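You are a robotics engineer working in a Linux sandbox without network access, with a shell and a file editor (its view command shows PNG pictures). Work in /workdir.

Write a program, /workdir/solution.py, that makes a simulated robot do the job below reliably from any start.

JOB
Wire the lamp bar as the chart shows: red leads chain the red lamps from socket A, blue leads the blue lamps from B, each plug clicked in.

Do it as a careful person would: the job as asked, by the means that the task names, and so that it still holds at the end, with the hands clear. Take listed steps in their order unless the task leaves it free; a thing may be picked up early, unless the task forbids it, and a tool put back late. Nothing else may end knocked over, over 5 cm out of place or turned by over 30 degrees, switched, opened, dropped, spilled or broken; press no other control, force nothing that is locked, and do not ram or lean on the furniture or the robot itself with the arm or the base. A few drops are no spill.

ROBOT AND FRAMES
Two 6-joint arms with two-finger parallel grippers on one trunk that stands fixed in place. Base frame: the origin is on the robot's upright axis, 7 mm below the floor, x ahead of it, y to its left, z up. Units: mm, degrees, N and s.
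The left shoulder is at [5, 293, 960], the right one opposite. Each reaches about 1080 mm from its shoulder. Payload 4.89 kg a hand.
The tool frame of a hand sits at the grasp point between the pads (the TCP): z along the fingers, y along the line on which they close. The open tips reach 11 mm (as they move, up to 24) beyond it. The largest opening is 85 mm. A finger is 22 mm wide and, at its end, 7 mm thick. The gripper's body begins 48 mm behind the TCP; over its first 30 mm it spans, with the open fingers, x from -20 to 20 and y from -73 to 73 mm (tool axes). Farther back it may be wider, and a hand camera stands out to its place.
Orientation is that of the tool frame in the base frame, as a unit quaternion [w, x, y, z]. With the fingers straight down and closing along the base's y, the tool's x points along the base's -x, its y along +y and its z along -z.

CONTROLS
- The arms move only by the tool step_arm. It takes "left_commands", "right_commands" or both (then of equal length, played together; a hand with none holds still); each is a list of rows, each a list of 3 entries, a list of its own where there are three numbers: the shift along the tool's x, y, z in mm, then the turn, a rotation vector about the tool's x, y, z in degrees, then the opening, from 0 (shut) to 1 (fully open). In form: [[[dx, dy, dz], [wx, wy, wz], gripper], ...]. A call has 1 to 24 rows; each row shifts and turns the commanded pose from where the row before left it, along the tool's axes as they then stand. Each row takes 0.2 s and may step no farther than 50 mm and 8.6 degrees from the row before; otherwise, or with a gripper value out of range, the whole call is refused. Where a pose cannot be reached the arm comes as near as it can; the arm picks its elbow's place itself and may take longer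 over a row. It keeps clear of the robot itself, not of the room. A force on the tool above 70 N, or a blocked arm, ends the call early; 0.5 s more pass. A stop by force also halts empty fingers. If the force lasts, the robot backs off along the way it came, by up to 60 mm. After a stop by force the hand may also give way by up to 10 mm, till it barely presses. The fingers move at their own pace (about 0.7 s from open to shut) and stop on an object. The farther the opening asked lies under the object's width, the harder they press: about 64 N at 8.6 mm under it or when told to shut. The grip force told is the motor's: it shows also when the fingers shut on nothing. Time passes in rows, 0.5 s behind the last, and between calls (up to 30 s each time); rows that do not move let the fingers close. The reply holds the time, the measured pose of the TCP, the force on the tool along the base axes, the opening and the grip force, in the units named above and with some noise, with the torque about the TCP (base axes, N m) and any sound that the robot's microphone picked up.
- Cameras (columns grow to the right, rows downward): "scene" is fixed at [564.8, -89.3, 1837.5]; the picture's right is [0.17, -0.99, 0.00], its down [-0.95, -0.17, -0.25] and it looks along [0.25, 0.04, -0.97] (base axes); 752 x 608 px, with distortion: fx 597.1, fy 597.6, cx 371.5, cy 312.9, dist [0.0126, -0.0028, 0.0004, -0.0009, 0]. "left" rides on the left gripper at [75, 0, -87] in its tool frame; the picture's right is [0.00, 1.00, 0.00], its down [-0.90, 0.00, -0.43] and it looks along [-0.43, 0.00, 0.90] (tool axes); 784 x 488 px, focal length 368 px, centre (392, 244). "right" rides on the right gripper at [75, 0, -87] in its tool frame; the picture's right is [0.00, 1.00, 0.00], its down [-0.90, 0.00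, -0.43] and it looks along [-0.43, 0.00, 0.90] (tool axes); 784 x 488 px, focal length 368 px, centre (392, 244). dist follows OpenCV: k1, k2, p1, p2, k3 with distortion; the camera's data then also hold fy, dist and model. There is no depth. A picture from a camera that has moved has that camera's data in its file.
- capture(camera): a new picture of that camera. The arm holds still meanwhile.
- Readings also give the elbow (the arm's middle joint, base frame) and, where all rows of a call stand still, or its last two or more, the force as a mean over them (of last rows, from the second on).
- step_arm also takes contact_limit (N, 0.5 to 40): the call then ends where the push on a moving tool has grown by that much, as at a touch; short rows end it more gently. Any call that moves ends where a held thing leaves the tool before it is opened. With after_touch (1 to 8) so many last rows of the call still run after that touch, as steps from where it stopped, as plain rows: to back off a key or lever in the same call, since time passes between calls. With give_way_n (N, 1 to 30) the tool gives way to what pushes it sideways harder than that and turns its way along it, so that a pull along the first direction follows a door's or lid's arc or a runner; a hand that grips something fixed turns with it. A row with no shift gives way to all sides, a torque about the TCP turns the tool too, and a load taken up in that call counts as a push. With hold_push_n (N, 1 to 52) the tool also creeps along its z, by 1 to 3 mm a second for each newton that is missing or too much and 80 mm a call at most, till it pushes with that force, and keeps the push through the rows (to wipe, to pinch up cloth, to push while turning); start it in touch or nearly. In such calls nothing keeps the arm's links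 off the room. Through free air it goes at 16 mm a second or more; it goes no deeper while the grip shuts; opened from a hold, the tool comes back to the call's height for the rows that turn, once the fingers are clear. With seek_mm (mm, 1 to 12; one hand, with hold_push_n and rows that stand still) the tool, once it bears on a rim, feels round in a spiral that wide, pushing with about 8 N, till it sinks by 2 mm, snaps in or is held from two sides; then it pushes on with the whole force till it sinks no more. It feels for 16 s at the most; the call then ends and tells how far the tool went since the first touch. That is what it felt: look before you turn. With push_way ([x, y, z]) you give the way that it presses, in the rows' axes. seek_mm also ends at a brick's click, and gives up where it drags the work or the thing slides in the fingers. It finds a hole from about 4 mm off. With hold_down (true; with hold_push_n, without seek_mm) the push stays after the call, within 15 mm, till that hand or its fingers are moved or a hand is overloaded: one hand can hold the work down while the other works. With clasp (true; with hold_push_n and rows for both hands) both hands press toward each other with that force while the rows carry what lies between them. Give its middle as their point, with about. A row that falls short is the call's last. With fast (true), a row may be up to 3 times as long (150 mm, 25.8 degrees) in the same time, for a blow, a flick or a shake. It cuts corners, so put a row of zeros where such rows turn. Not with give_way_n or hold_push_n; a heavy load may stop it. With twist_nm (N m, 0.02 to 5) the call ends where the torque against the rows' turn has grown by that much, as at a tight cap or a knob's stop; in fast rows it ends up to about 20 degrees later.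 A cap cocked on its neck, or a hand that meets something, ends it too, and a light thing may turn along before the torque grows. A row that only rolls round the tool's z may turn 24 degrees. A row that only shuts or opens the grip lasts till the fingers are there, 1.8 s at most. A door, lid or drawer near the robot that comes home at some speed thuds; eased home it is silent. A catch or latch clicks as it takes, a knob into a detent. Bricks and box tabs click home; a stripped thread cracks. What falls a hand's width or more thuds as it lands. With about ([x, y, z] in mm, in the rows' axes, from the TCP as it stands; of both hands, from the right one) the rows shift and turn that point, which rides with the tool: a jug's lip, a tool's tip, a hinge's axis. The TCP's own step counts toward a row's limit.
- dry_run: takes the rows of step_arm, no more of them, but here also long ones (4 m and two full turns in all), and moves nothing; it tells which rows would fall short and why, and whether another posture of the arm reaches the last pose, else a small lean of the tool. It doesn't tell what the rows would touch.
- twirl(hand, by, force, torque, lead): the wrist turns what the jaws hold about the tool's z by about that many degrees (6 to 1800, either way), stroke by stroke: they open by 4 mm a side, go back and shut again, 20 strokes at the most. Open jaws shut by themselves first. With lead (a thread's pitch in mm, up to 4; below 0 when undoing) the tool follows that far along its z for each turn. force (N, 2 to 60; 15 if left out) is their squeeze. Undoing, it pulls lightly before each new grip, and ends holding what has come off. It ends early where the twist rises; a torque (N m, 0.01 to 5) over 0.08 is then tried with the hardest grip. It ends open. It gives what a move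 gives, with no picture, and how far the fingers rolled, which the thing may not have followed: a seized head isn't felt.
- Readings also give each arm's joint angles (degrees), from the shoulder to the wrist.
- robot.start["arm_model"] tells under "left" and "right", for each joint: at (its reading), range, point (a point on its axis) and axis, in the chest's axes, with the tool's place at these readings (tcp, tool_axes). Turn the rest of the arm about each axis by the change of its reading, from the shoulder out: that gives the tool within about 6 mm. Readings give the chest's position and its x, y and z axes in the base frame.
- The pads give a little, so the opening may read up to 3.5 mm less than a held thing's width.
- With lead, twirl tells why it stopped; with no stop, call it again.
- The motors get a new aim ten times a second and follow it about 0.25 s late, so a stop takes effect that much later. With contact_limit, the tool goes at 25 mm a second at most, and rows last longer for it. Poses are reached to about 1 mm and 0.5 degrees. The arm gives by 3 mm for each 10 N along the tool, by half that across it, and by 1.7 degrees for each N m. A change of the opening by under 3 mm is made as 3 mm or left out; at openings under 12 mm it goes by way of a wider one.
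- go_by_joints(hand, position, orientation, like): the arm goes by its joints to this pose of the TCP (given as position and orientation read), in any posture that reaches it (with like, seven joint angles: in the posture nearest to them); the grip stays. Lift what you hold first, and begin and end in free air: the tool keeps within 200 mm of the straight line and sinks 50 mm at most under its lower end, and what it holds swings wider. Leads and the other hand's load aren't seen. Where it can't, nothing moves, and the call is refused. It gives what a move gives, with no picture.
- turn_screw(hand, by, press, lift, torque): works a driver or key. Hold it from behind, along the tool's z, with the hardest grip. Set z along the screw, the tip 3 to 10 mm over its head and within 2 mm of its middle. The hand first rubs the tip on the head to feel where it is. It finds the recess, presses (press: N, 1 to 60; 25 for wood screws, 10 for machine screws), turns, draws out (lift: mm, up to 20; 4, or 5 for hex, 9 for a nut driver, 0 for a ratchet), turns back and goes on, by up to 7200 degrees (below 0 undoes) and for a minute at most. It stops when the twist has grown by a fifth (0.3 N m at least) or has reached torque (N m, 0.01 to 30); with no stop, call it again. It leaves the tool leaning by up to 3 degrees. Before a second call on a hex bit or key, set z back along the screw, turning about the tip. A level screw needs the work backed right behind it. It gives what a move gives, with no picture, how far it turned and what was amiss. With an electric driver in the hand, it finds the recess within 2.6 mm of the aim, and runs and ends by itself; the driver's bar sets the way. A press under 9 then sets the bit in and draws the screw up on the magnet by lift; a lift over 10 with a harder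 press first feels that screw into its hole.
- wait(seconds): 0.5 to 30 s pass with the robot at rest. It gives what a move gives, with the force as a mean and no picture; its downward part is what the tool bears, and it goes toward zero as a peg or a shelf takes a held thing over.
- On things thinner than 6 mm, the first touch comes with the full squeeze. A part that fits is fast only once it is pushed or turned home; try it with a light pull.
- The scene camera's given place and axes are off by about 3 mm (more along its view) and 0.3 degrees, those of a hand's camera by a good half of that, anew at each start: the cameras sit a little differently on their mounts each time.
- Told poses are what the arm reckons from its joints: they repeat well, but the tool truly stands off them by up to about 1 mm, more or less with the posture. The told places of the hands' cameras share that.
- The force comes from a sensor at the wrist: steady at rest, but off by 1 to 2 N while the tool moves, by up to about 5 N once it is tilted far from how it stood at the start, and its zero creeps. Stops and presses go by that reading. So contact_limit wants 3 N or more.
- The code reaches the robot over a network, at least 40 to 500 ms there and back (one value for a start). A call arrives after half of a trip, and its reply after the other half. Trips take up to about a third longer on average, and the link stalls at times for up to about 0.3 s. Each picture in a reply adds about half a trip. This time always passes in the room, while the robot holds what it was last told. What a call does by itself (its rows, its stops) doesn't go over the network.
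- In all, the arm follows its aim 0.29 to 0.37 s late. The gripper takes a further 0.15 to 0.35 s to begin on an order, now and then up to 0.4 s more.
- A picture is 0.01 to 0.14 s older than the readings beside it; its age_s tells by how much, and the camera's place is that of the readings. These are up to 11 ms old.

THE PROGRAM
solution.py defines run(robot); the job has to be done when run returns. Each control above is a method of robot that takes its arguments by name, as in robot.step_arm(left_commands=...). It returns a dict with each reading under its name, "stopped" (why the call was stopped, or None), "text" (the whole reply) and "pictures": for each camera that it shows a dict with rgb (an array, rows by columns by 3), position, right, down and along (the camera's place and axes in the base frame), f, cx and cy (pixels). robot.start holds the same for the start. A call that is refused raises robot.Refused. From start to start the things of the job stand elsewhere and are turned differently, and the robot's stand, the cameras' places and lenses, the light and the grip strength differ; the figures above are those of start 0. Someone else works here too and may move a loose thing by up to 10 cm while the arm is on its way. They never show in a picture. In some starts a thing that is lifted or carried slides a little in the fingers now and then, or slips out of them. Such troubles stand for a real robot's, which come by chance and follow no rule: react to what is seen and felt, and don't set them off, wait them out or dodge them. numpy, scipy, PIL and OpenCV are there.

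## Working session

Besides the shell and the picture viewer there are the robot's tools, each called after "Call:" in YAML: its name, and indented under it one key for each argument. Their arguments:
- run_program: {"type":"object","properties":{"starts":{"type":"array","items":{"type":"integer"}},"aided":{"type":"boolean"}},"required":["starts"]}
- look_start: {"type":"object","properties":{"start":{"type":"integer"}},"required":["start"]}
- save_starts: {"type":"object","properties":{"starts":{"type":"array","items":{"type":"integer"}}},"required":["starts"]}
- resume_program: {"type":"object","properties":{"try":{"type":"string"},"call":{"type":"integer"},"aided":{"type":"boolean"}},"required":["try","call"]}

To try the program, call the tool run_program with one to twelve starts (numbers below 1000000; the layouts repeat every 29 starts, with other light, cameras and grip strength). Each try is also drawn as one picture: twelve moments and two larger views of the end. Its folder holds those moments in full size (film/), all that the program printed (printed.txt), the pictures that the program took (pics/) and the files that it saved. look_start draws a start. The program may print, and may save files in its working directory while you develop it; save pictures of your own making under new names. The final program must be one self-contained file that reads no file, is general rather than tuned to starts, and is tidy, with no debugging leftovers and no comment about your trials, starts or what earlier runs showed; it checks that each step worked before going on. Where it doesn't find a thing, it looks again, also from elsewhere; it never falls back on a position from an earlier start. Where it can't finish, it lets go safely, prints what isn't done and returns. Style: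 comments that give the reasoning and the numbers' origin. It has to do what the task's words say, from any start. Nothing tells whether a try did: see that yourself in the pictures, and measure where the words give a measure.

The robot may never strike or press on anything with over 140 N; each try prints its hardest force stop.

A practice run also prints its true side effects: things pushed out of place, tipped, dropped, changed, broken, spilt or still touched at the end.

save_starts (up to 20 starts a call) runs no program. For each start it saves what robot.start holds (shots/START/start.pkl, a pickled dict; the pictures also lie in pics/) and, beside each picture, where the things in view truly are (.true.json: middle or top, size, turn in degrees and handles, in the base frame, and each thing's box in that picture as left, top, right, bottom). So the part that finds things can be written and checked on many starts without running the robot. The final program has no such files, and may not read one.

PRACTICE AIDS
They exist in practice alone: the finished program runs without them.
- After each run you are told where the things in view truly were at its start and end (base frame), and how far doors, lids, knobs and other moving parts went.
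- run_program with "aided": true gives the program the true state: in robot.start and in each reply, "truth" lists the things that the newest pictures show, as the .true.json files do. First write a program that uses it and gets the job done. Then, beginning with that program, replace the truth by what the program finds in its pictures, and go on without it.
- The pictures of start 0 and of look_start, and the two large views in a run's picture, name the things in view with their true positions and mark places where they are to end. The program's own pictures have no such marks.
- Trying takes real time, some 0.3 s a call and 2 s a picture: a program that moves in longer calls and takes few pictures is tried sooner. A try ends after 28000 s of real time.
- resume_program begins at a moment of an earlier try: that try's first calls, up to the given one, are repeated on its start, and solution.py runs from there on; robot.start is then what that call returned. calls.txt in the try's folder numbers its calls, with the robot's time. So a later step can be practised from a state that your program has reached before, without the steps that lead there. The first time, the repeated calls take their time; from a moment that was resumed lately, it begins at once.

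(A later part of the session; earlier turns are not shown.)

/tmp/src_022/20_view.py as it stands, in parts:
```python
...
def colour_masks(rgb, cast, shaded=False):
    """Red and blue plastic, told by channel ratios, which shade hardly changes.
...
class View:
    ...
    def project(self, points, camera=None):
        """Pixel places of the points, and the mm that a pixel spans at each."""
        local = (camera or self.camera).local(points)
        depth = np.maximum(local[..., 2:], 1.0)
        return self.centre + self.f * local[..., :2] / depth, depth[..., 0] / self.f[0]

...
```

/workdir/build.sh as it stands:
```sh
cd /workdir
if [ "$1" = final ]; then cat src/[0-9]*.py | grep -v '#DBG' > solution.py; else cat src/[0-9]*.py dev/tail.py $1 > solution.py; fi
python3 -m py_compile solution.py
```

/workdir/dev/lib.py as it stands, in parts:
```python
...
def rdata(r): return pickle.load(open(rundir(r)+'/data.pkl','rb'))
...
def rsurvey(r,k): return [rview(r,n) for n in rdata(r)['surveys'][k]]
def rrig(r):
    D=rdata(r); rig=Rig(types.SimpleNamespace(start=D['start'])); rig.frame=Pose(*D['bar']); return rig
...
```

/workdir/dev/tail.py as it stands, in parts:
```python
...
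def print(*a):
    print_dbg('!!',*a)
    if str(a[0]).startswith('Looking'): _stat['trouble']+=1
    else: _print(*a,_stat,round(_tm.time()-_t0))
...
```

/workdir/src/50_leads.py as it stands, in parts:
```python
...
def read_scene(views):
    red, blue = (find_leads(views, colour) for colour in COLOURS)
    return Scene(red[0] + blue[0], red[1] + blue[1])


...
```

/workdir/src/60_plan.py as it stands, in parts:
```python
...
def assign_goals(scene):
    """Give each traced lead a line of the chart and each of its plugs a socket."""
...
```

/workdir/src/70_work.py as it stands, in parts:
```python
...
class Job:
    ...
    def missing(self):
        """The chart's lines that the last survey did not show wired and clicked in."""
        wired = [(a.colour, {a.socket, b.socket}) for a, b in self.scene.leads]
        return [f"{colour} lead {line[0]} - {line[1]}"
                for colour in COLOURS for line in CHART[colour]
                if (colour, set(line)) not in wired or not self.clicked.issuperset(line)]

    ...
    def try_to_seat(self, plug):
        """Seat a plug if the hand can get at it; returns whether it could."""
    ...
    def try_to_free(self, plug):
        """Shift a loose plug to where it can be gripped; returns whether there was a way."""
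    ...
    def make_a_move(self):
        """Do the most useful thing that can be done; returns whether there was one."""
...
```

```bash
cd /workdir/dev; cat > fuzz.py <<'E'
import lib,sys,traceback,warnings
from lib import *
from multiprocessing import Pool
lib.print_dbg=lambda *a:None
lib.seat=lambda *a:None; lib.slide=lambda *a:None
R=[d.split('/')[-1] for d in sorted(glob.glob('/workdir/runs/01[235]_*'))]
def one(seed):
    warnings.simplefilter('error')
    g=np.random.default_rng(seed); r=R[g.integers(len(R))]; k=int(g.integers(len(rdata(r)['surveys'])))
    V=rsurvey(r,k)[:8]; mode=seed%6; t=time.process_time()
    spots=np.column_stack([g.uniform(-200,0,6),g.uniform(-650,30,6),np.full(6,10)]); rad=g.uniform(15,70,6); col=g.integers(0,2,6)
    for v in V:
        im=v.rgb.copy()
        if mode==0 and seed<12: im[:]=120*(seed>0)
        elif mode==1 and seed<12: im=np.clip(im+g.normal(0,25,im.shape),0,255).astype(np.uint8)
        elif mode==2:
            for s,a,c in zip(spots,rad,col):
                uv,sc=v.project(s); cv2.circle(im,tuple(np.clip(uv,-3000,3000).astype(int).tolist()),int(a/4/sc),[(200,70,70),(50,90,190)][c],-1)
        else:
            for s,a in list(zip(spots,rad))[:1+mode]:
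                uv,sc=v.project(s); cv2.circle(im,tuple(np.clip(uv,-3000,3000).astype(int).tolist()),int(a/sc),(130,150,135),-1)
        v.rgb=im; v.bright=im.max(axis=2).astype(np.float32); v.masks=colour_masks(im,np.ones(3)); v.distances={}
    try:
        job=Job(rrig(r)); job.scene=read_scene(V); assign_goals(job.scene); job.clicked={p.socket for p in job.scene.plugs}
        m=job.make_a_move(); job.missing()
        for p in job.scene.plugs:
            if not p.traced: job.try_to_seat(p) if p.goal else None; job.try_to_free(p)
        return f"{seed} m{mode} {len(job.scene.plugs)}p {sum(p.traced for p in job.scene.plugs)}t {int(m)} {time.process_time()-t:.0f}s;"
    except Exception: return f"\n{seed} {r} {k} "+traceback.format_exc()[-900:]
if __name__=='__main__':
    for s in Pool(2).imap(one,range(int(sys.argv[1]),int(sys.argv[2]))): print(s,end=' ',flush=True)
E
timeout 560 python3 fuzz.py 0 90
```

```text
0 m0 0p 0t 0 0s; 1 m1 12p 12t 1 5s; 2 m2 12p 12t 1 5s; 3 m3 10p 4t 1 5s; 4 m4 4p 0t 0 5s; 5 m5 11p 4t 1 6s; 6 m0 0p 0t 0 0s; 7 m1 8p 8t 1 5s; 8 m2 12p 10t 1 6s; 9 m3 12p 4t 1 7s; 10 m4 10p 4t 0 6s; 11 m5 9p 8t 1 6s; 12 m0 12p 12t 1 5s; 13 m1 12p 8t 1 6s; 14 m2 12p 12t 1 5s; 15 m3 10p 8t 1 6s; 16 m4 8p 4t 1 5s; 17 m5 11p 4t 1 7s; 18 m0 12p 8t 1 6s; 19 m1 10p 8t 1 5s; 20 m2 12p 12t 1 5s; 21 m3 11p 6t 1 8s; 22 m4 10p 6t 1 8s; 23 m5 8p 4t 1 6s; 24 m0 12p 12t 1 5s; 25 m1 12p 6t 1 9s; 26 m2 12p 12t 1 5s; 27 m3 11p 4t 1 6s; 28 m4 11p 4t 1 7s; 29 m5 7p 0t 1 10s; 30 m0 12p 10t 1 6s; 31 m1 12p 10t 1 5s; 32 m2 12p 12t 1 5s; 33 m3 12p 4t 1 8s; 34 m4 8p 6t 1 5s; 35 m5 12p 10t 1 7s; 36 m0 12p 8t 1 6s; 37 m1 12p 12t 1 5s; 38 m2 12p 12t 1 5s; 39 m3 10p 6t 1 6s; 40 m4 12p 10t 1 5s; 41 m5 10p 0t 1 7s; 42 m0 10p 6t 1 7s; 43 m1 12p 12t 1 5s; 44 m2 12p 12t 1 5s; 45 m3 8p 4t 1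 6s; 46 m4 12p 4t 1 7s; 47 m5 10p 4t 1 5s; 48 m0 12p 12t 1 5s; 49 m1 12p 6t 1 7s; 50 m2 12p 12t 1 5s; 51 m3 11p 6t 0 7s; 52 m4 10p 8t 1 5s; 53 m5 8p 2t 1 5s; 54 m0 12p 12t 1 5s; 55 m1 12p 10t 1 5s; 56 m2 12p 12t 1 5s; 57 m3 10p 4t 1 6s; 58 m4 7p 4t 1 4s; 59 m5 10p 8t 1 6s; 60 m0 12p 10t 1 6s; 61 m1 12p 6t 1 7s; 62 m2 12p 12t 1 5s; 63 m3 11p 8t 1 6s; 64 m4 11p 6t 1 5s; 65 m5 7p 6t 1 3s; 66 m0 12p 8t 1 6s; 67 m1 9p 6t 1 5s; 68 m2 12p 12t 1 5s; 69 m3 10p 2t 1 8s; 70 m4 12p 12t 1 5s; 71 m5 10p 4t 1 7s; 72 m0 12p 12t 1 5s; 73 m1 12p 8t 1 5s; 74 m2 12p 12t 1 5s; 75 m3 10p 8t 1 6s; 76 m4 12p 10t 1 5s; 77 m5 9p 2t 1 7s; 78 m0 12p 8t 1 7s; 79 m1 12p 10t 1 5s; 80 m2 12p 12t 1 5s; 81 m3 8p 6t 1 4s; 82 m4 10p 6t 1 5s; 83 m5 8p 6t 1 4s; 84 m0 12p 10t 1 5s; 85 m1 9p 4t 1 7s; 86 m2 12p 12t 1 5s; 87 m3 11p 4t 1 9s; 88 m4 9p 4t 1 6s; 89 m5 6p 0t 1 7s; Exception ignored in: <_io.FileIO name='/workdir/runs/012_start9/data.pkl' mode='rb' closefd=True>
Traceback (most recent call last):
  File "/workdir/dev/lib.py", line 36, in rdata
Exception ignored in: <_io.FileIO name='/workdir/runs/015_start34/data.pkl' mode='rb' closefd=True>
Traceback (most recent call last):
  File "/workdir/dev/lib.py", line 36, in rdata
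    def rdata(r): return pickle.load(open(rundir(r)+'/data.pkl','rb'))
ResourceWarning: unclosed file <_io.BufferedReader name='/workdir/runs/012_start9/data.pkl'>
    def rdata(r): return pickle.load(open(rundir(r)+'/data.pkl','rb'))
ResourceWarning: unclosed file <_io.BufferedReader name='/workdir/runs/015_start34/data.pkl'>
Exception ignored in: <_io.FileIO name='/workdir/runs/012_start9/data.pkl' mode='rb' closefd=True>
Traceback (most recent call last):
  File "/workdir/dev/lib.py", line 36, in rdata
    def rdata(r): return pickle.load(open(rundir(r)+'/data.pkl','rb'))
ResourceWarning: unclosed file <_io.BufferedReader name='/workdir/runs/012_start9/data.pkl'>
Exception ignored in: <_io.FileIO name='/workdir/runs/015_start34/data.pkl' mode='rb' closefd=True>
Traceback (most recent call last):
  File "/workdir/dev/lib.py", line 36, in rdata
    def rdata(r): return pickle.load(open(rundir(r)+'/data.pkl','rb'))
ResourceWarning: unclosed file <_io.BufferedReader name='/workdir/runs/015_start34/data.pkl'>
Exception ignored in: <_io.FileIO name='/workdir/runs/012_start9/data.pkl' mode='rb' closefd=True>
Traceback (most recent call last):
  File "/workdir/dev/lib.py", line 36, in rdata
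    def rdata(r): return pickle.load(open(rundir(r)+'/data.pkl','rb'))
ResourceWarning: unclosed file <_io.BufferedReader name='/workdir/runs/012_start9/data.pkl'>
Exception ignored in: <_io.FileIO name='/workdir/runs/015_start34/data.pkl' mode='rb' closefd=True>
Traceback (most recent call last):
  File "/workdir/dev/lib.py", line 36, in rdata
    def rdata(r): return pickle.load(open(rundir(r)+'/data.pkl','rb'))
ResourceWarning: unclosed file <_io.BufferedReader name='/workdir/runs/015_start34/data.pkl'>
Exception ignored in: <_io.FileIO name='/workdir/runs/015_start34/pics/322_left.json' mode='rb' closefd=True>
Exception ignored in: <_io.FileIO name='/workdir/runs/012_start9/pics/198_left.json' mode='rb' closefd=True>
Traceback (most recent call last):
Traceback (most recent call last):
  File "/workdir/dev/u.py", line 6, in pic
  File "/workdir/dev/u.py", line 6, in pic
    j=json.load(open(path.replace('.png','.json')))
ResourceWarning: unclosed file <_io.TextIOWrapper name='/workdir/runs/015_start34/pics/322_left.json' mode='r' encoding='UTF-8'>
ResourceWarning: unclosed file <_io.TextIOWrapper name='/workdir/runs/012_start9/pics/198_left.json' mode='r' encoding='UTF-8'>
Exception ignored in: <_io.FileIO name='/workdir/runs/012_start9/data.pkl' mode='rb' closefd=True>
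Traceback (most recent call last):
  File "/workdir/dev/lib.py", line 36, in rdata
Exception ignored in: <_io.FileIO name='/workdir/runs/015_start34/data.pkl' mode='rb' closefd=True>
Traceback (most recent call last):
  File "/workdir/dev/lib.py", line 36, in rdata
    def rdata(r): return pickle.load(open(rundir(r)+'/data.pkl','rb'))
ResourceWarning: unclosed file <_io.BufferedReader name='/workdir/runs/012_start9/data.pkl'>
    def rdata(r): return pickle.load(open(rundir(r)+'/data.pkl','rb'))
ResourceWarning: unclosed file <_io.BufferedReader name='/workdir/runs/015_start34/data.pkl'>
Exception ignored in: <_io.FileIO name='/workdir/runs/012_start9/pics/199_right.json' mode='rb' closefd=True>
Exception ignored in: <_io.FileIO name='/workdir/runs/015_start34/pics/323_right.json' mode='rb' closefd=True>
Traceback (most recent call last):
Traceback (most recent call last):
  File "/workdir/dev/u.py", line 6, in pic
  File "/workdir/dev/u.py", line 6, in pic
    j=json.load(open(path.replace('.png','.json')))
ResourceWarning: unclosed file <_io.TextIOWrapper name='/workdir/runs/015_start34/pics/323_right.json' mode='r' encoding='UTF-8'>
ResourceWarning: unclosed file <_io.TextIOWrapper name='/workdir/runs/012_start9/pics/199_right.json' mode='r' encoding='UTF-8'>
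Exception ignored in: <_io.FileIO name='/workdir/runs/012_start9/data.pkl' mode='rb' closefd=True>
Traceback (most recent call last):
  File "/workdir/dev/lib.py", line 36, in rdata
    def rdata(r): return pickle.load(open(rundir(r)+'/data.pkl','rb'))
ResourceWarning: unclosed file <_io.BufferedReader name='/workdir/runs/012_start9/data.pkl'>
Exception ignored in: <_io.FileIO name='/workdir/runs/015_start34/data.pkl' mode='rb' closefd=True>
Traceback (most recent call last):
  File "/workdir/dev/lib.py", line 36, in rdata
    def rdata(r): return pickle.load(open(rundir(r)+'/data.pkl','rb'))
ResourceWarning: unclosed file <_io.BufferedReader name='/workdir/runs/015_start34/data.pkl'>
Exception ignored in: <_io.FileIO name='/workdir/runs/012_start9/pics/201_left.json' mode='rb' closefd=True>
Exception ignored in: <_io.FileIO name='/workdir/runs/015_start34/pics/325_left.json' mode='rb' closefd=True>
Traceback (most recent call last):
Traceback (most recent call last):
  File "/workdir/dev/u.py", line 6, in pic
  File "/workdir/dev/u.py", line 6, in pic
    j=json.load(open(path.replace('.png','.json')))
ResourceWarning: unclosed file <_io.TextIOWrapper name='/workdir/runs/015_start34/pics/325_left.json' mode='r' encoding='UTF-8'>
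ResourceWarning: unclosed file <_io.TextIOWrapper name='/workdir/runs/012_start9/pics/201_left.json' mode='r' encoding='UTF-8'>
Exception ignored in: <_io.FileIO name='/workdir/runs/015_start34/data.pkl' mode='rb' closefd=True>
Traceback (most recent call last):
  File "/workdir/dev/lib.py", line 36, in rdata
    def rdata(r): return pickle.load(open(rundir(r)+'/data.pkl','rb'))
ResourceWarning: unclosed file <_io.BufferedReader name='/workdir/runs/015_start34/data.pkl'>
Exception ignored in: <_io.FileIO name='/workdir/runs/015_start34/pics/326_right.json' mode='rb' closefd=True>
Traceback (most recent call last):
  File "/workdir/dev/u.py", line 6, in pic
    j=json.load(open(path.replace('.png','.json')))
ResourceWarning: unclosed file <_io.TextIOWrapper name='/workdir/runs/015_start34/pics/326_right.json' mode='r' encoding='UTF-8'>
Exception ignored in: <_io.FileIO name='/workdir/runs/012_start9/data.pkl' mode='rb' closefd=True>
Traceback (most recent call last):
  File "/workdir/dev/lib.py", line 36, in rdata
    def rdata(r): return pickle.load(open(rundir(r)+'/data.pkl','rb'))
ResourceWarning: unclosed file <_io.BufferedReader name='/workdir/runs/012_start9/data.pkl'>
Exception ignored in: <_io.FileIO name='/workdir/runs/012_start9/pics/202_right.json' mode='rb' closefd=True>
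Traceback (most recent call last):
  File "/workdir/dev/u.py", line 6, in pic
    j=json.load(open(path.replace('.png','.json')))
ResourceWarning: unclosed file <_io.TextIOWrapper name='/workdir/runs/012_start9/pics/202_right.json' mode='r' encoding='UTF-8'>
Exception ignored in: <_io.FileIO name='/workdir/runs/015_start34/data.pkl' mode='rb' closefd=True>
Traceback (most recent call last):
  File "/workdir/dev/lib.py", line 36, in rdata
    def rdata(r): return pickle.load(open(rundir(r)+'/data.pkl','rb'))
ResourceWarning: unclosed file <_io.BufferedReader name='/workdir/runs/015_start34/data.pkl'>
Exception ignored in: <_io.FileIO name='/workdir/runs/015_start34/pics/328_left.json' mode='rb' closefd=True>
Traceback (most recent call last):
  File "/workdir/dev/u.py", line 6, in pic
    j=json.load(open(path.replace('.png','.json')))
ResourceWarning: unclosed file <_io.TextIOWrapper name='/workdir/runs/015_start34/pics/328_left.json' mode='r' encoding='UTF-8'>
Exception ignored in: <_io.FileIO name='/workdir/runs/012_start9/data.pkl' mode='rb' closefd=True>
Traceback (most recent call last):
  File "/workdir/dev/lib.py", line 36, in rdata
    def rdata(r): return pickle.load(open(rundir(r)+'/data.pkl','rb'))
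ResourceWarning: unclosed file <_io.BufferedReader name='/workdir/runs/012_start9/data.pkl'>
Exception ignored in: <_io.FileIO name='/workdir/runs/012_start9/pics/204_left.json' mode='rb' closefd=True>
Traceback (most recent call last):
  File "/workdir/dev/u.py", line 6, in pic
    j=json.load(open(path.replace('.png','.json')))
ResourceWarning: unclosed file <_io.TextIOWrapper name='/workdir/runs/012_start9/pics/204_left.json' mode='r' encoding='UTF-8'>
Exception ignored in: <_io.FileIO name='/workdir/runs/015_start34/data.pkl' mode='rb' closefd=True>
Traceback (most recent call last):
  File "/workdir/dev/lib.py", line 36, in rdata
    def rdata(r): return pickle.load(open(rundir(r)+'/data.pkl','rb'))
ResourceWarning: unclosed file <_io.BufferedReader name='/workdir/runs/015_start34/data.pkl'>
Exception ignored in: <_io.FileIO name='/workdir/runs/015_start34/pics/329_right.json' mode='rb' closefd=True>
Traceback (most recent call last):
  File "/workdir/dev/u.py", line 6, in pic
    j=json.load(open(path.replace('.png','.json')))
ResourceWarning: unclosed file <_io.TextIOWrapper name='/workdir/runs/015_start34/pics/329_right.json' mode='r' encoding='UTF-8'>
Exception ignored in: <_io.FileIO name='/workdir/runs/012_start9/data.pkl' mode='rb' closefd=True>
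Traceback (most recent call last):
  File "/workdir/dev/lib.py", line 36, in rdata
    def rdata(r): return pickle.load(open(rundir(r)+'/data.pkl','rb'))
ResourceWarning: unclosed file <_io.BufferedReader name='/workdir/runs/012_start9/data.pkl'>
Exception ignored in: <_io.FileIO name='/workdir/runs/012_start9/pics/205_right.json' mode='rb' closefd=True>
Traceback (most recent call last):
  File "/workdir/dev/u.py", line 6, in pic
    j=json.load(open(path.replace('.png','.json')))
ResourceWarning: unclosed file <_io.TextIOWrapper name='/workdir/runs/012_start9/pics/205_right.json' mode='r' encoding='UTF-8'>
Exception ignored in: <_io.FileIO name='/workdir/runs/015_start34/data.pkl' mode='rb' closefd=True>
Traceback (most recent call last):
  File "/workdir/dev/lib.py", line 36, in rdata
    def rdata(r): return pickle.load(open(rundir(r)+'/data.pkl','rb'))
ResourceWarning: unclosed file <_io.BufferedReader name='/workdir/runs/015_start34/data.pkl'>
Exception ignored in: <_io.FileIO name='/workdir/runs/015_start34/pics/331_left.json' mode='rb' closefd=True>
Traceback (most recent call last):
  File "/workdir/dev/u.py", line 6, in pic
    j=json.load(open(path.replace('.png','.json')))
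ResourceWarning: unclosed file <_io.TextIOWrapper name='/workdir/runs/015_start34/pics/331_left.json' mode='r' encoding='UTF-8'>
Exception ignored in: <_io.FileIO name='/workdir/runs/012_start9/data.pkl' mode='rb' closefd=True>
Traceback (most recent call last):
  File "/workdir/dev/lib.py", line 36, in rdata
    def rdata(r): return pickle.load(open(rundir(r)+'/data.pkl','rb'))
ResourceWarning: unclosed file <_io.BufferedReader name='/workdir/runs/012_start9/data.pkl'>
Exception ignored in: <_io.FileIO name='/workdir/runs/012_start9/pics/207_left.json' mode='rb' closefd=True>
Traceback (most recent call last):
  File "/workdir/dev/u.py", line 6, in pic
    j=json.load(open(path.replace('.png','.json')))
ResourceWarning: unclosed file <_io.TextIOWrapper name='/workdir/runs/012_start9/pics/207_left.json' mode='r' encoding='UTF-8'>
Exception ignored in: <_io.FileIO name='/workdir/runs/015_start34/data.pkl' mode='rb' closefd=True>
Traceback (most recent call last):
  File "/workdir/dev/lib.py", line 36, in rdata
    def rdata(r): return pickle.load(open(rundir(r)+'/data.pkl','rb'))
ResourceWarning: unclosed file <_io.BufferedReader name='/workdir/runs/015_start34/data.pkl'>
Exception ignored in: <_io.FileIO name='/workdir/runs/015_start34/pics/332_right.json' mode='rb' closefd=True>
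Traceback (most recent call last):
  File "/workdir/dev/u.py", line 6, in pic
    j=json.load(open(path.replace('.png','.json')))
ResourceWarning: unclosed file <_io.TextIOWrapper name='/workdir/runs/015_start34/pics/332_right.json' mode='r' encoding='UTF-8'>
Exception ignored in: <_io.FileIO name='/workdir/runs/012_start9/data.pkl' mode='rb' closefd=True>
Traceback (most recent call last):
  File "/workdir/dev/lib.py", line 36, in rdata
    def rdata(r): return pickle.load(open(rundir(r)+'/data.pkl','rb'))
ResourceWarning: unclosed file <_io.BufferedReader name='/workdir/runs/012_start9/data.pkl'>
Exception ignored in: <_io.FileIO name='/workdir/runs/012_start9/pics/208_right.json' mode='rb' closefd=True>
Traceback (most recent call last):
  File "/workdir/dev/u.py", line 6, in pic
    j=json.load(open(path.replace('.png','.json')))
ResourceWarning: unclosed file <_io.TextIOWrapper name='/workdir/runs/012_start9/pics/208_right.json' mode='r' encoding='UTF-8'>
Exception ignored in: <_io.FileIO name='/workdir/runs/015_start34/data.pkl' mode='rb' closefd=True>
Traceback (most recent call last):
  File "/workdir/dev/lib.py", line 36, in rdata
    def rdata(r): return pickle.load(open(rundir(r)+'/data.pkl','rb'))
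ResourceWarning: unclosed file <_io.BufferedReader name='/workdir/runs/015_start34/data.pkl'>
Exception ignored in: <_io.FileIO name='/workdir/runs/015_start34/data.pkl' mode='rb' closefd=True>
Traceback (most recent call last):
  File "/workdir/dev/lib.py", line 36, in rdata
    def rdata(r): return pickle.load(open(rundir(r)+'/data.pkl','rb'))
ResourceWarning: unclosed file <_io.BufferedReader name='/workdir/runs/015_start34/data.pkl'>
Exception ignored in: <_io.FileIO name='/workdir/runs/015_start34/data.pkl' mode='rb' closefd=True>
Traceback (most recent call last):
  File "/workdir/dev/lib.py", line 36, in rdata
    def rdata(r): return pickle.load(open(rundir(r)+'/data.pkl','rb'))
ResourceWarning: unclosed file <_io.BufferedReader name='/workdir/runs/015_start34/data.pkl'>
Exception ignored in: <_io.FileIO name='/workdir/runs/015_start34/data.pkl' mode='rb' closefd=True>
Traceback (most recent call last):
  File "/workdir/dev/lib.py", line 36, in rdata
    def rdata(r): return pickle.load(open(rundir(r)+'/data.pkl','rb'))
ResourceWarning: unclosed file <_io.BufferedReader name='/workdir/runs/015_start34/data.pkl'>
< truncated lines 201-8775 >
...urceWarning: unclosed file <_io.TextIOWrapper name='/workdir/runs/013_start22/pics/408_right.json' mode='r' encoding='UTF-8'>
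Exception ignored in: <_io.FileIO name='/workdir/runs/013_start22/data.pkl' mode='rb' closefd=True>
Traceback (most recent call last):
  File "/workdir/dev/lib.py", line 36, in rdata
    def rdata(r): return pickle.load(open(rundir(r)+'/data.pkl','rb'))
ResourceWarning: unclosed file <_io.BufferedReader name='/workdir/runs/013_start22/data.pkl'>
Exception ignored in: <_io.FileIO name='/workdir/runs/013_start19/data.pkl' mode='rb' closefd=True>
Traceback (most recent call last):
  File "/workdir/dev/lib.py", line 36, in rdata
    def rdata(r): return pickle.load(open(rundir(r)+'/data.pkl','rb'))
ResourceWarning: unclosed file <_io.BufferedReader name='/workdir/runs/013_start19/data.pkl'>
Exception ignored in: <_io.FileIO name='/workdir/runs/013_start19/data.pkl' mode='rb' closefd=True>
Traceback (most recent call last):
  File "/workdir/dev/lib.py", line 36, in rdata
    def rdata(r): return pickle.load(open(rundir(r)+'/data.pkl','rb'))
ResourceWarning: unclosed file <_io.BufferedReader name='/workdir/runs/013_start19/data.pkl'>
Exception ignored in: <_io.FileIO name='/workdir/runs/013_start19/data.pkl' mode='rb' closefd=True>
Traceback (most recent call last):
  File "/workdir/dev/lib.py", line 36, in rdata
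    def rdata(r): return pickle.load(open(rundir(r)+'/data.pkl','rb'))
ResourceWarning: unclosed file <_io.BufferedReader name='/workdir/runs/013_start19/data.pkl'>
Exception ignored in: <_io.FileIO name='/workdir/runs/013_start19/pics/109_left.json' mode='rb' closefd=True>
Traceback (most recent call last):
  File "/workdir/dev/u.py", line 6, in pic
    j=json.load(open(path.replace('.png','.json')))
ResourceWarning: unclosed file <_io.TextIOWrapper name='/workdir/runs/013_start19/pics/109_left.json' mode='r' encoding='UTF-8'>
Exception ignored in: <_io.FileIO name='/workdir/runs/013_start19/data.pkl' mode='rb' closefd=True>
Traceback (most recent call last):
  File "/workdir/dev/lib.py", line 36, in rdata
    def rdata(r): return pickle.load(open(rundir(r)+'/data.pkl','rb'))
ResourceWarning: unclosed file <_io.BufferedReader name='/workdir/runs/013_start19/data.pkl'>
Exception ignored in: <_io.FileIO name='/workdir/runs/013_start19/pics/110_right.json' mode='rb' closefd=True>
Traceback (most recent call last):
  File "/workdir/dev/u.py", line 6, in pic
    j=json.load(open(path.replace('.png','.json')))
ResourceWarning: unclosed file <_io.TextIOWrapper name='/workdir/runs/013_start19/pics/110_right.json' mode='r' encoding='UTF-8'>
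Exception ignored in: <_io.FileIO name='/workdir/runs/013_start19/data.pkl' mode='rb' closefd=True>
Traceback (most recent call last):
  File "/workdir/dev/lib.py", line 36, in rdata
    def rdata(r): return pickle.load(open(rundir(r)+'/data.pkl','rb'))
ResourceWarning: unclosed file <_io.BufferedReader name='/workdir/runs/013_start19/data.pkl'>
Exception ignored in: <_io.FileIO name='/workdir/runs/013_start19/pics/112_left.json' mode='rb' closefd=True>
Traceback (most recent call last):
  File "/workdir/dev/u.py", line 6, in pic
    j=json.load(open(path.replace('.png','.json')))
ResourceWarning: unclosed file <_io.TextIOWrapper name='/workdir/runs/013_start19/pics/112_left.json' mode='r' encoding='UTF-8'>
Exception ignored in: <_io.FileIO name='/workdir/runs/013_start19/data.pkl' mode='rb' closefd=True>
Traceback (most recent call last):
  File "/workdir/dev/lib.py", line 36, in rdata
    def rdata(r): return pickle.load(open(rundir(r)+'/data.pkl','rb'))
ResourceWarning: unclosed file <_io.BufferedReader name='/workdir/runs/013_start19/data.pkl'>
Exception ignored in: <_io.FileIO name='/workdir/runs/013_start19/pics/113_right.json' mode='rb' closefd=True>
Traceback (most recent call last):
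  File "/workdir/dev/u.py", line 6, in pic
    j=json.load(open(path.replace('.png','.json')))
ResourceWarning: unclosed file <_io.TextIOWrapper name='/workdir/runs/013_start19/pics/113_right.json' mode='r' encoding='UTF-8'>
Exception ignored in: <_io.FileIO name='/workdir/runs/013_start19/data.pkl' mode='rb' closefd=True>
Traceback (most recent call last):
  File "/workdir/dev/lib.py", line 36, in rdata
    def rdata(r): return pickle.load(open(rundir(r)+'/data.pkl','rb'))
ResourceWarning: unclosed file <_io.BufferedReader name='/workdir/runs/013_start19/data.pkl'>
Exception ignored in: <_io.FileIO name='/workdir/runs/013_start19/pics/115_left.json' mode='rb' closefd=True>
Traceback (most recent call last):
  File "/workdir/dev/u.py", line 6, in pic
    j=json.load(open(path.replace('.png','.json')))
ResourceWarning: unclosed file <_io.TextIOWrapper name='/workdir/runs/013_start19/pics/115_left.json' mode='r' encoding='UTF-8'>
Exception ignored in: <_io.FileIO name='/workdir/runs/013_start19/data.pkl' mode='rb' closefd=True>
Traceback (most recent call last):
  File "/workdir/dev/lib.py", line 36, in rdata
    def rdata(r): return pickle.load(open(rundir(r)+'/data.pkl','rb'))
ResourceWarning: unclosed file <_io.BufferedReader name='/workdir/runs/013_start19/data.pkl'>
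Exception ignored in: <_io.FileIO name='/workdir/runs/013_start19/pics/116_right.json' mode='rb' closefd=True>
Traceback (most recent call last):
  File "/workdir/dev/u.py", line 6, in pic
    j=json.load(open(path.replace('.png','.json')))
ResourceWarning: unclosed file <_io.TextIOWrapper name='/workdir/runs/013_start19/pics/116_right.json' mode='r' encoding='UTF-8'>
Exception ignored in: <_io.FileIO name='/workdir/runs/013_start19/data.pkl' mode='rb' closefd=True>
Traceback (most recent call last):
  File "/workdir/dev/lib.py", line 36, in rdata
    def rdata(r): return pickle.load(open(rundir(r)+'/data.pkl','rb'))
ResourceWarning: unclosed file <_io.BufferedReader name='/workdir/runs/013_start19/data.pkl'>
Exception ignored in: <_io.FileIO name='/workdir/runs/013_start19/pics/118_left.json' mode='rb' closefd=True>
Traceback (most recent call last):
  File "/workdir/dev/u.py", line 6, in pic
    j=json.load(open(path.replace('.png','.json')))
ResourceWarning: unclosed file <_io.TextIOWrapper name='/workdir/runs/013_start19/pics/118_left.json' mode='r' encoding='UTF-8'>
Exception ignored in: <_io.FileIO name='/workdir/runs/013_start19/data.pkl' mode='rb' closefd=True>
Traceback (most recent call last):
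  File "/workdir/dev/lib.py", line 36, in rdata
    def rdata(r): return pickle.load(open(rundir(r)+'/data.pkl','rb'))
ResourceWarning: unclosed file <_io.BufferedReader name='/workdir/runs/013_start19/data.pkl'>
Exception ignored in: <_io.FileIO name='/workdir/runs/013_start19/pics/119_right.json' mode='rb' closefd=True>
Traceback (most recent call last):
  File "/workdir/dev/u.py", line 6, in pic
    j=json.load(open(path.replace('.png','.json')))
ResourceWarning: unclosed file <_io.TextIOWrapper name='/workdir/runs/013_start19/pics/119_right.json' mode='r' encoding='UTF-8'>
Exception ignored in: <_io.FileIO name='/workdir/runs/013_start19/data.pkl' mode='rb' closefd=True>
Traceback (most recent call last):
  File "/workdir/dev/lib.py", line 36, in rdata
    def rdata(r): return pickle.load(open(rundir(r)+'/data.pkl','rb'))
ResourceWarning: unclosed file <_io.BufferedReader name='/workdir/runs/013_start19/data.pkl'>
Exception ignored in: <_io.FileIO name='/workdir/runs/015_start34/data.pkl' mode='rb' closefd=True>
Traceback (most recent call last):
  File "/workdir/dev/lib.py", line 36, in rdata
    def rdata(r): return pickle.load(open(rundir(r)+'/data.pkl','rb'))
ResourceWarning: unclosed file <_io.BufferedReader name='/workdir/runs/015_start34/data.pkl'>
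Exception ignored in: <_io.FileIO name='/workdir/runs/015_start34/data.pkl' mode='rb' closefd=True>
Traceback (most recent call last):
  File "/workdir/dev/lib.py", line 36, in rdata
    def rdata(r): return pickle.load(open(rundir(r)+'/data.pkl','rb'))
ResourceWarning: unclosed file <_io.BufferedReader name='/workdir/runs/015_start34/data.pkl'>
Exception ignored in: <_io.FileIO name='/workdir/runs/015_start34/data.pkl' mode='rb' closefd=True>
Traceback (most recent call last):
  File "/workdir/dev/lib.py", line 36, in rdata
    def rdata(r): return pickle.load(open(rundir(r)+'/data.pkl','rb'))
ResourceWarning: unclosed file <_io.BufferedReader name='/workdir/runs/015_start34/data.pkl'>
Exception ignored in: <_io.FileIO name='/workdir/runs/015_start34/pics/293_left.json' mode='rb' closefd=True>
Traceback (most recent call last):
  File "/workdir/dev/u.py", line 6, in pic
    j=json.load(open(path.replace('.png','.json')))
ResourceWarning: unclosed file <_io.TextIOWrapper name='/workdir/runs/015_start34/pics/293_left.json' mode='r' encoding='UTF-8'>
Exception ignored in: <_io.FileIO name='/workdir/runs/015_start34/data.pkl' mode='rb' closefd=True>
Traceback (most recent call last):
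  File "/workdir/dev/lib.py", line 36, in rdata
    def rdata(r): return pickle.load(open(rundir(r)+'/data.pkl','rb'))
ResourceWarning: unclosed file <_io.BufferedReader name='/workdir/runs/015_start34/data.pkl'>
Exception ignored in: <_io.FileIO name='/workdir/runs/015_start34/pics/294_right.json' mode='rb' closefd=True>
Traceback (most recent call last):
  File "/workdir/dev/u.py", line 6, in pic
    j=json.load(open(path.replace('.png','.json')))
ResourceWarning: unclosed file <_io.TextIOWrapper name='/workdir/runs/015_start34/pics/294_right.json' mode='r' encoding='UTF-8'>
Exception ignored in: <_io.FileIO name='/workdir/runs/015_start34/data.pkl' mode='rb' closefd=True>
Traceback (most recent call last):
  File "/workdir/dev/lib.py", line 36, in rdata
    def rdata(r): return pickle.load(open(rundir(r)+'/data.pkl','rb'))
ResourceWarning: unclosed file <_io.BufferedReader name='/workdir/runs/015_start34/data.pkl'>
Exception ignored in: <_io.FileIO name='/workdir/runs/015_start34/pics/296_left.json' mode='rb' closefd=True>
Traceback (most recent call last):
  File "/workdir/dev/u.py", line 6, in pic
    j=json.load(open(path.replace('.png','.json')))
ResourceWarning: unclosed file <_io.TextIOWrapper name='/workdir/runs/015_start34/pics/296_left.json' mode='r' encoding='UTF-8'>
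Exception ignored in: <_io.FileIO name='/workdir/runs/015_start34/data.pkl' mode='rb' closefd=True>
Traceback (most recent call last):
  File "/workdir/dev/lib.py", line 36, in rdata
    def rdata(r): return pickle.load(open(rundir(r)+'/data.pkl','rb'))
ResourceWarning: unclosed file <_io.BufferedReader name='/workdir/runs/015_start34/data.pkl'>
Exception ignored in: <_io.FileIO name='/workdir/runs/015_start34/pics/297_right.json' mode='rb' closefd=True>
Traceback (most recent call last):
  File "/workdir/dev/u.py", line 6, in pic
    j=json.load(open(path.replace('.png','.json')))
ResourceWarning: unclosed file <_io.TextIOWrapper name='/workdir/runs/015_start34/pics/297_right.json' mode='r' encoding='UTF-8'>
Exception ignored in: <_io.FileIO name='/workdir/runs/015_start34/data.pkl' mode='rb' closefd=True>
Traceback (most recent call last):
  File "/workdir/dev/lib.py", line 36, in rdata
    def rdata(r): return pickle.load(open(rundir(r)+'/data.pkl','rb'))
ResourceWarning: unclosed file <_io.BufferedReader name='/workdir/runs/015_start34/data.pkl'>
Exception ignored in: <_io.FileIO name='/workdir/runs/015_start34/pics/300_left.json' mode='rb' closefd=True>
Traceback (most recent call last):
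  File "/workdir/dev/u.py", line 6, in pic
    j=json.load(open(path.replace('.png','.json')))
ResourceWarning: unclosed file <_io.TextIOWrapper name='/workdir/runs/015_start34/pics/300_left.json' mode='r' encoding='UTF-8'>
Exception ignored in: <_io.FileIO name='/workdir/runs/015_start34/data.pkl' mode='rb' closefd=True>
Traceback (most recent call last):
  File "/workdir/dev/lib.py", line 36, in rdata
    def rdata(r): return pickle.load(open(rundir(r)+'/data.pkl','rb'))
ResourceWarning: unclosed file <_io.BufferedReader name='/workdir/runs/015_start34/data.pkl'>
Exception ignored in: <_io.FileIO name='/workdir/runs/015_start34/pics/301_right.json' mode='rb' closefd=True>
Traceback (most recent call last):
  File "/workdir/dev/u.py", line 6, in pic
    j=json.load(open(path.replace('.png','.json')))
ResourceWarning: unclosed file <_io.TextIOWrapper name='/workdir/runs/015_start34/pics/301_right.json' mode='r' encoding='UTF-8'>
Exception ignored in: <_io.FileIO name='/workdir/runs/015_start34/data.pkl' mode='rb' closefd=True>
Traceback (most recent call last):
  File "/workdir/dev/lib.py", line 36, in rdata
    def rdata(r): return pickle.load(open(rundir(r)+'/data.pkl','rb'))
ResourceWarning: unclosed file <_io.BufferedReader name='/workdir/runs/015_start34/data.pkl'>
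Exception ignored in: <_io.FileIO name='/workdir/runs/015_start34/pics/303_left.json' mode='rb' closefd=True>
Traceback (most recent call last):
  File "/workdir/dev/u.py", line 6, in pic
    j=json.load(open(path.replace('.png','.json')))
ResourceWarning: unclosed file <_io.TextIOWrapper name='/workdir/runs/015_start34/pics/303_left.json' mode='r' encoding='UTF-8'>
Exception ignored in: <_io.FileIO name='/workdir/runs/015_start34/data.pkl' mode='rb' closefd=True>
Traceback (most recent call last):
  File "/workdir/dev/lib.py", line 36, in rdata
    def rdata(r): return pickle.load(open(rundir(r)+'/data.pkl','rb'))
ResourceWarning: unclosed file <_io.BufferedReader name='/workdir/runs/015_start34/data.pkl'>
Exception ignored in: <_io.FileIO name='/workdir/runs/015_start34/pics/304_right.json' mode='rb' closefd=True>
Traceback (most recent call last):
  File "/workdir/dev/u.py", line 6, in pic
    j=json.load(open(path.replace('.png','.json')))
ResourceWarning: unclosed file <_io.TextIOWrapper name='/workdir/runs/015_start34/pics/304_right.json' mode='r' encoding='UTF-8'>
Exception ignored in: <_io.FileIO name='/workdir/runs/015_start34/data.pkl' mode='rb' closefd=True>
Traceback (most recent call last):
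  File "/workdir/dev/lib.py", line 36, in rdata
    def rdata(r): return pickle.load(open(rundir(r)+'/data.pkl','rb'))
ResourceWarning: unclosed file <_io.BufferedReader name='/workdir/runs/015_start34/data.pkl'>
```

```bash
cd /workdir; sed -i "s/warnings.simplefilter('error')/warnings.simplefilter('error',RuntimeWarning)/" dev/fuzz.py; sh build.sh
```

```text
(no output)
```

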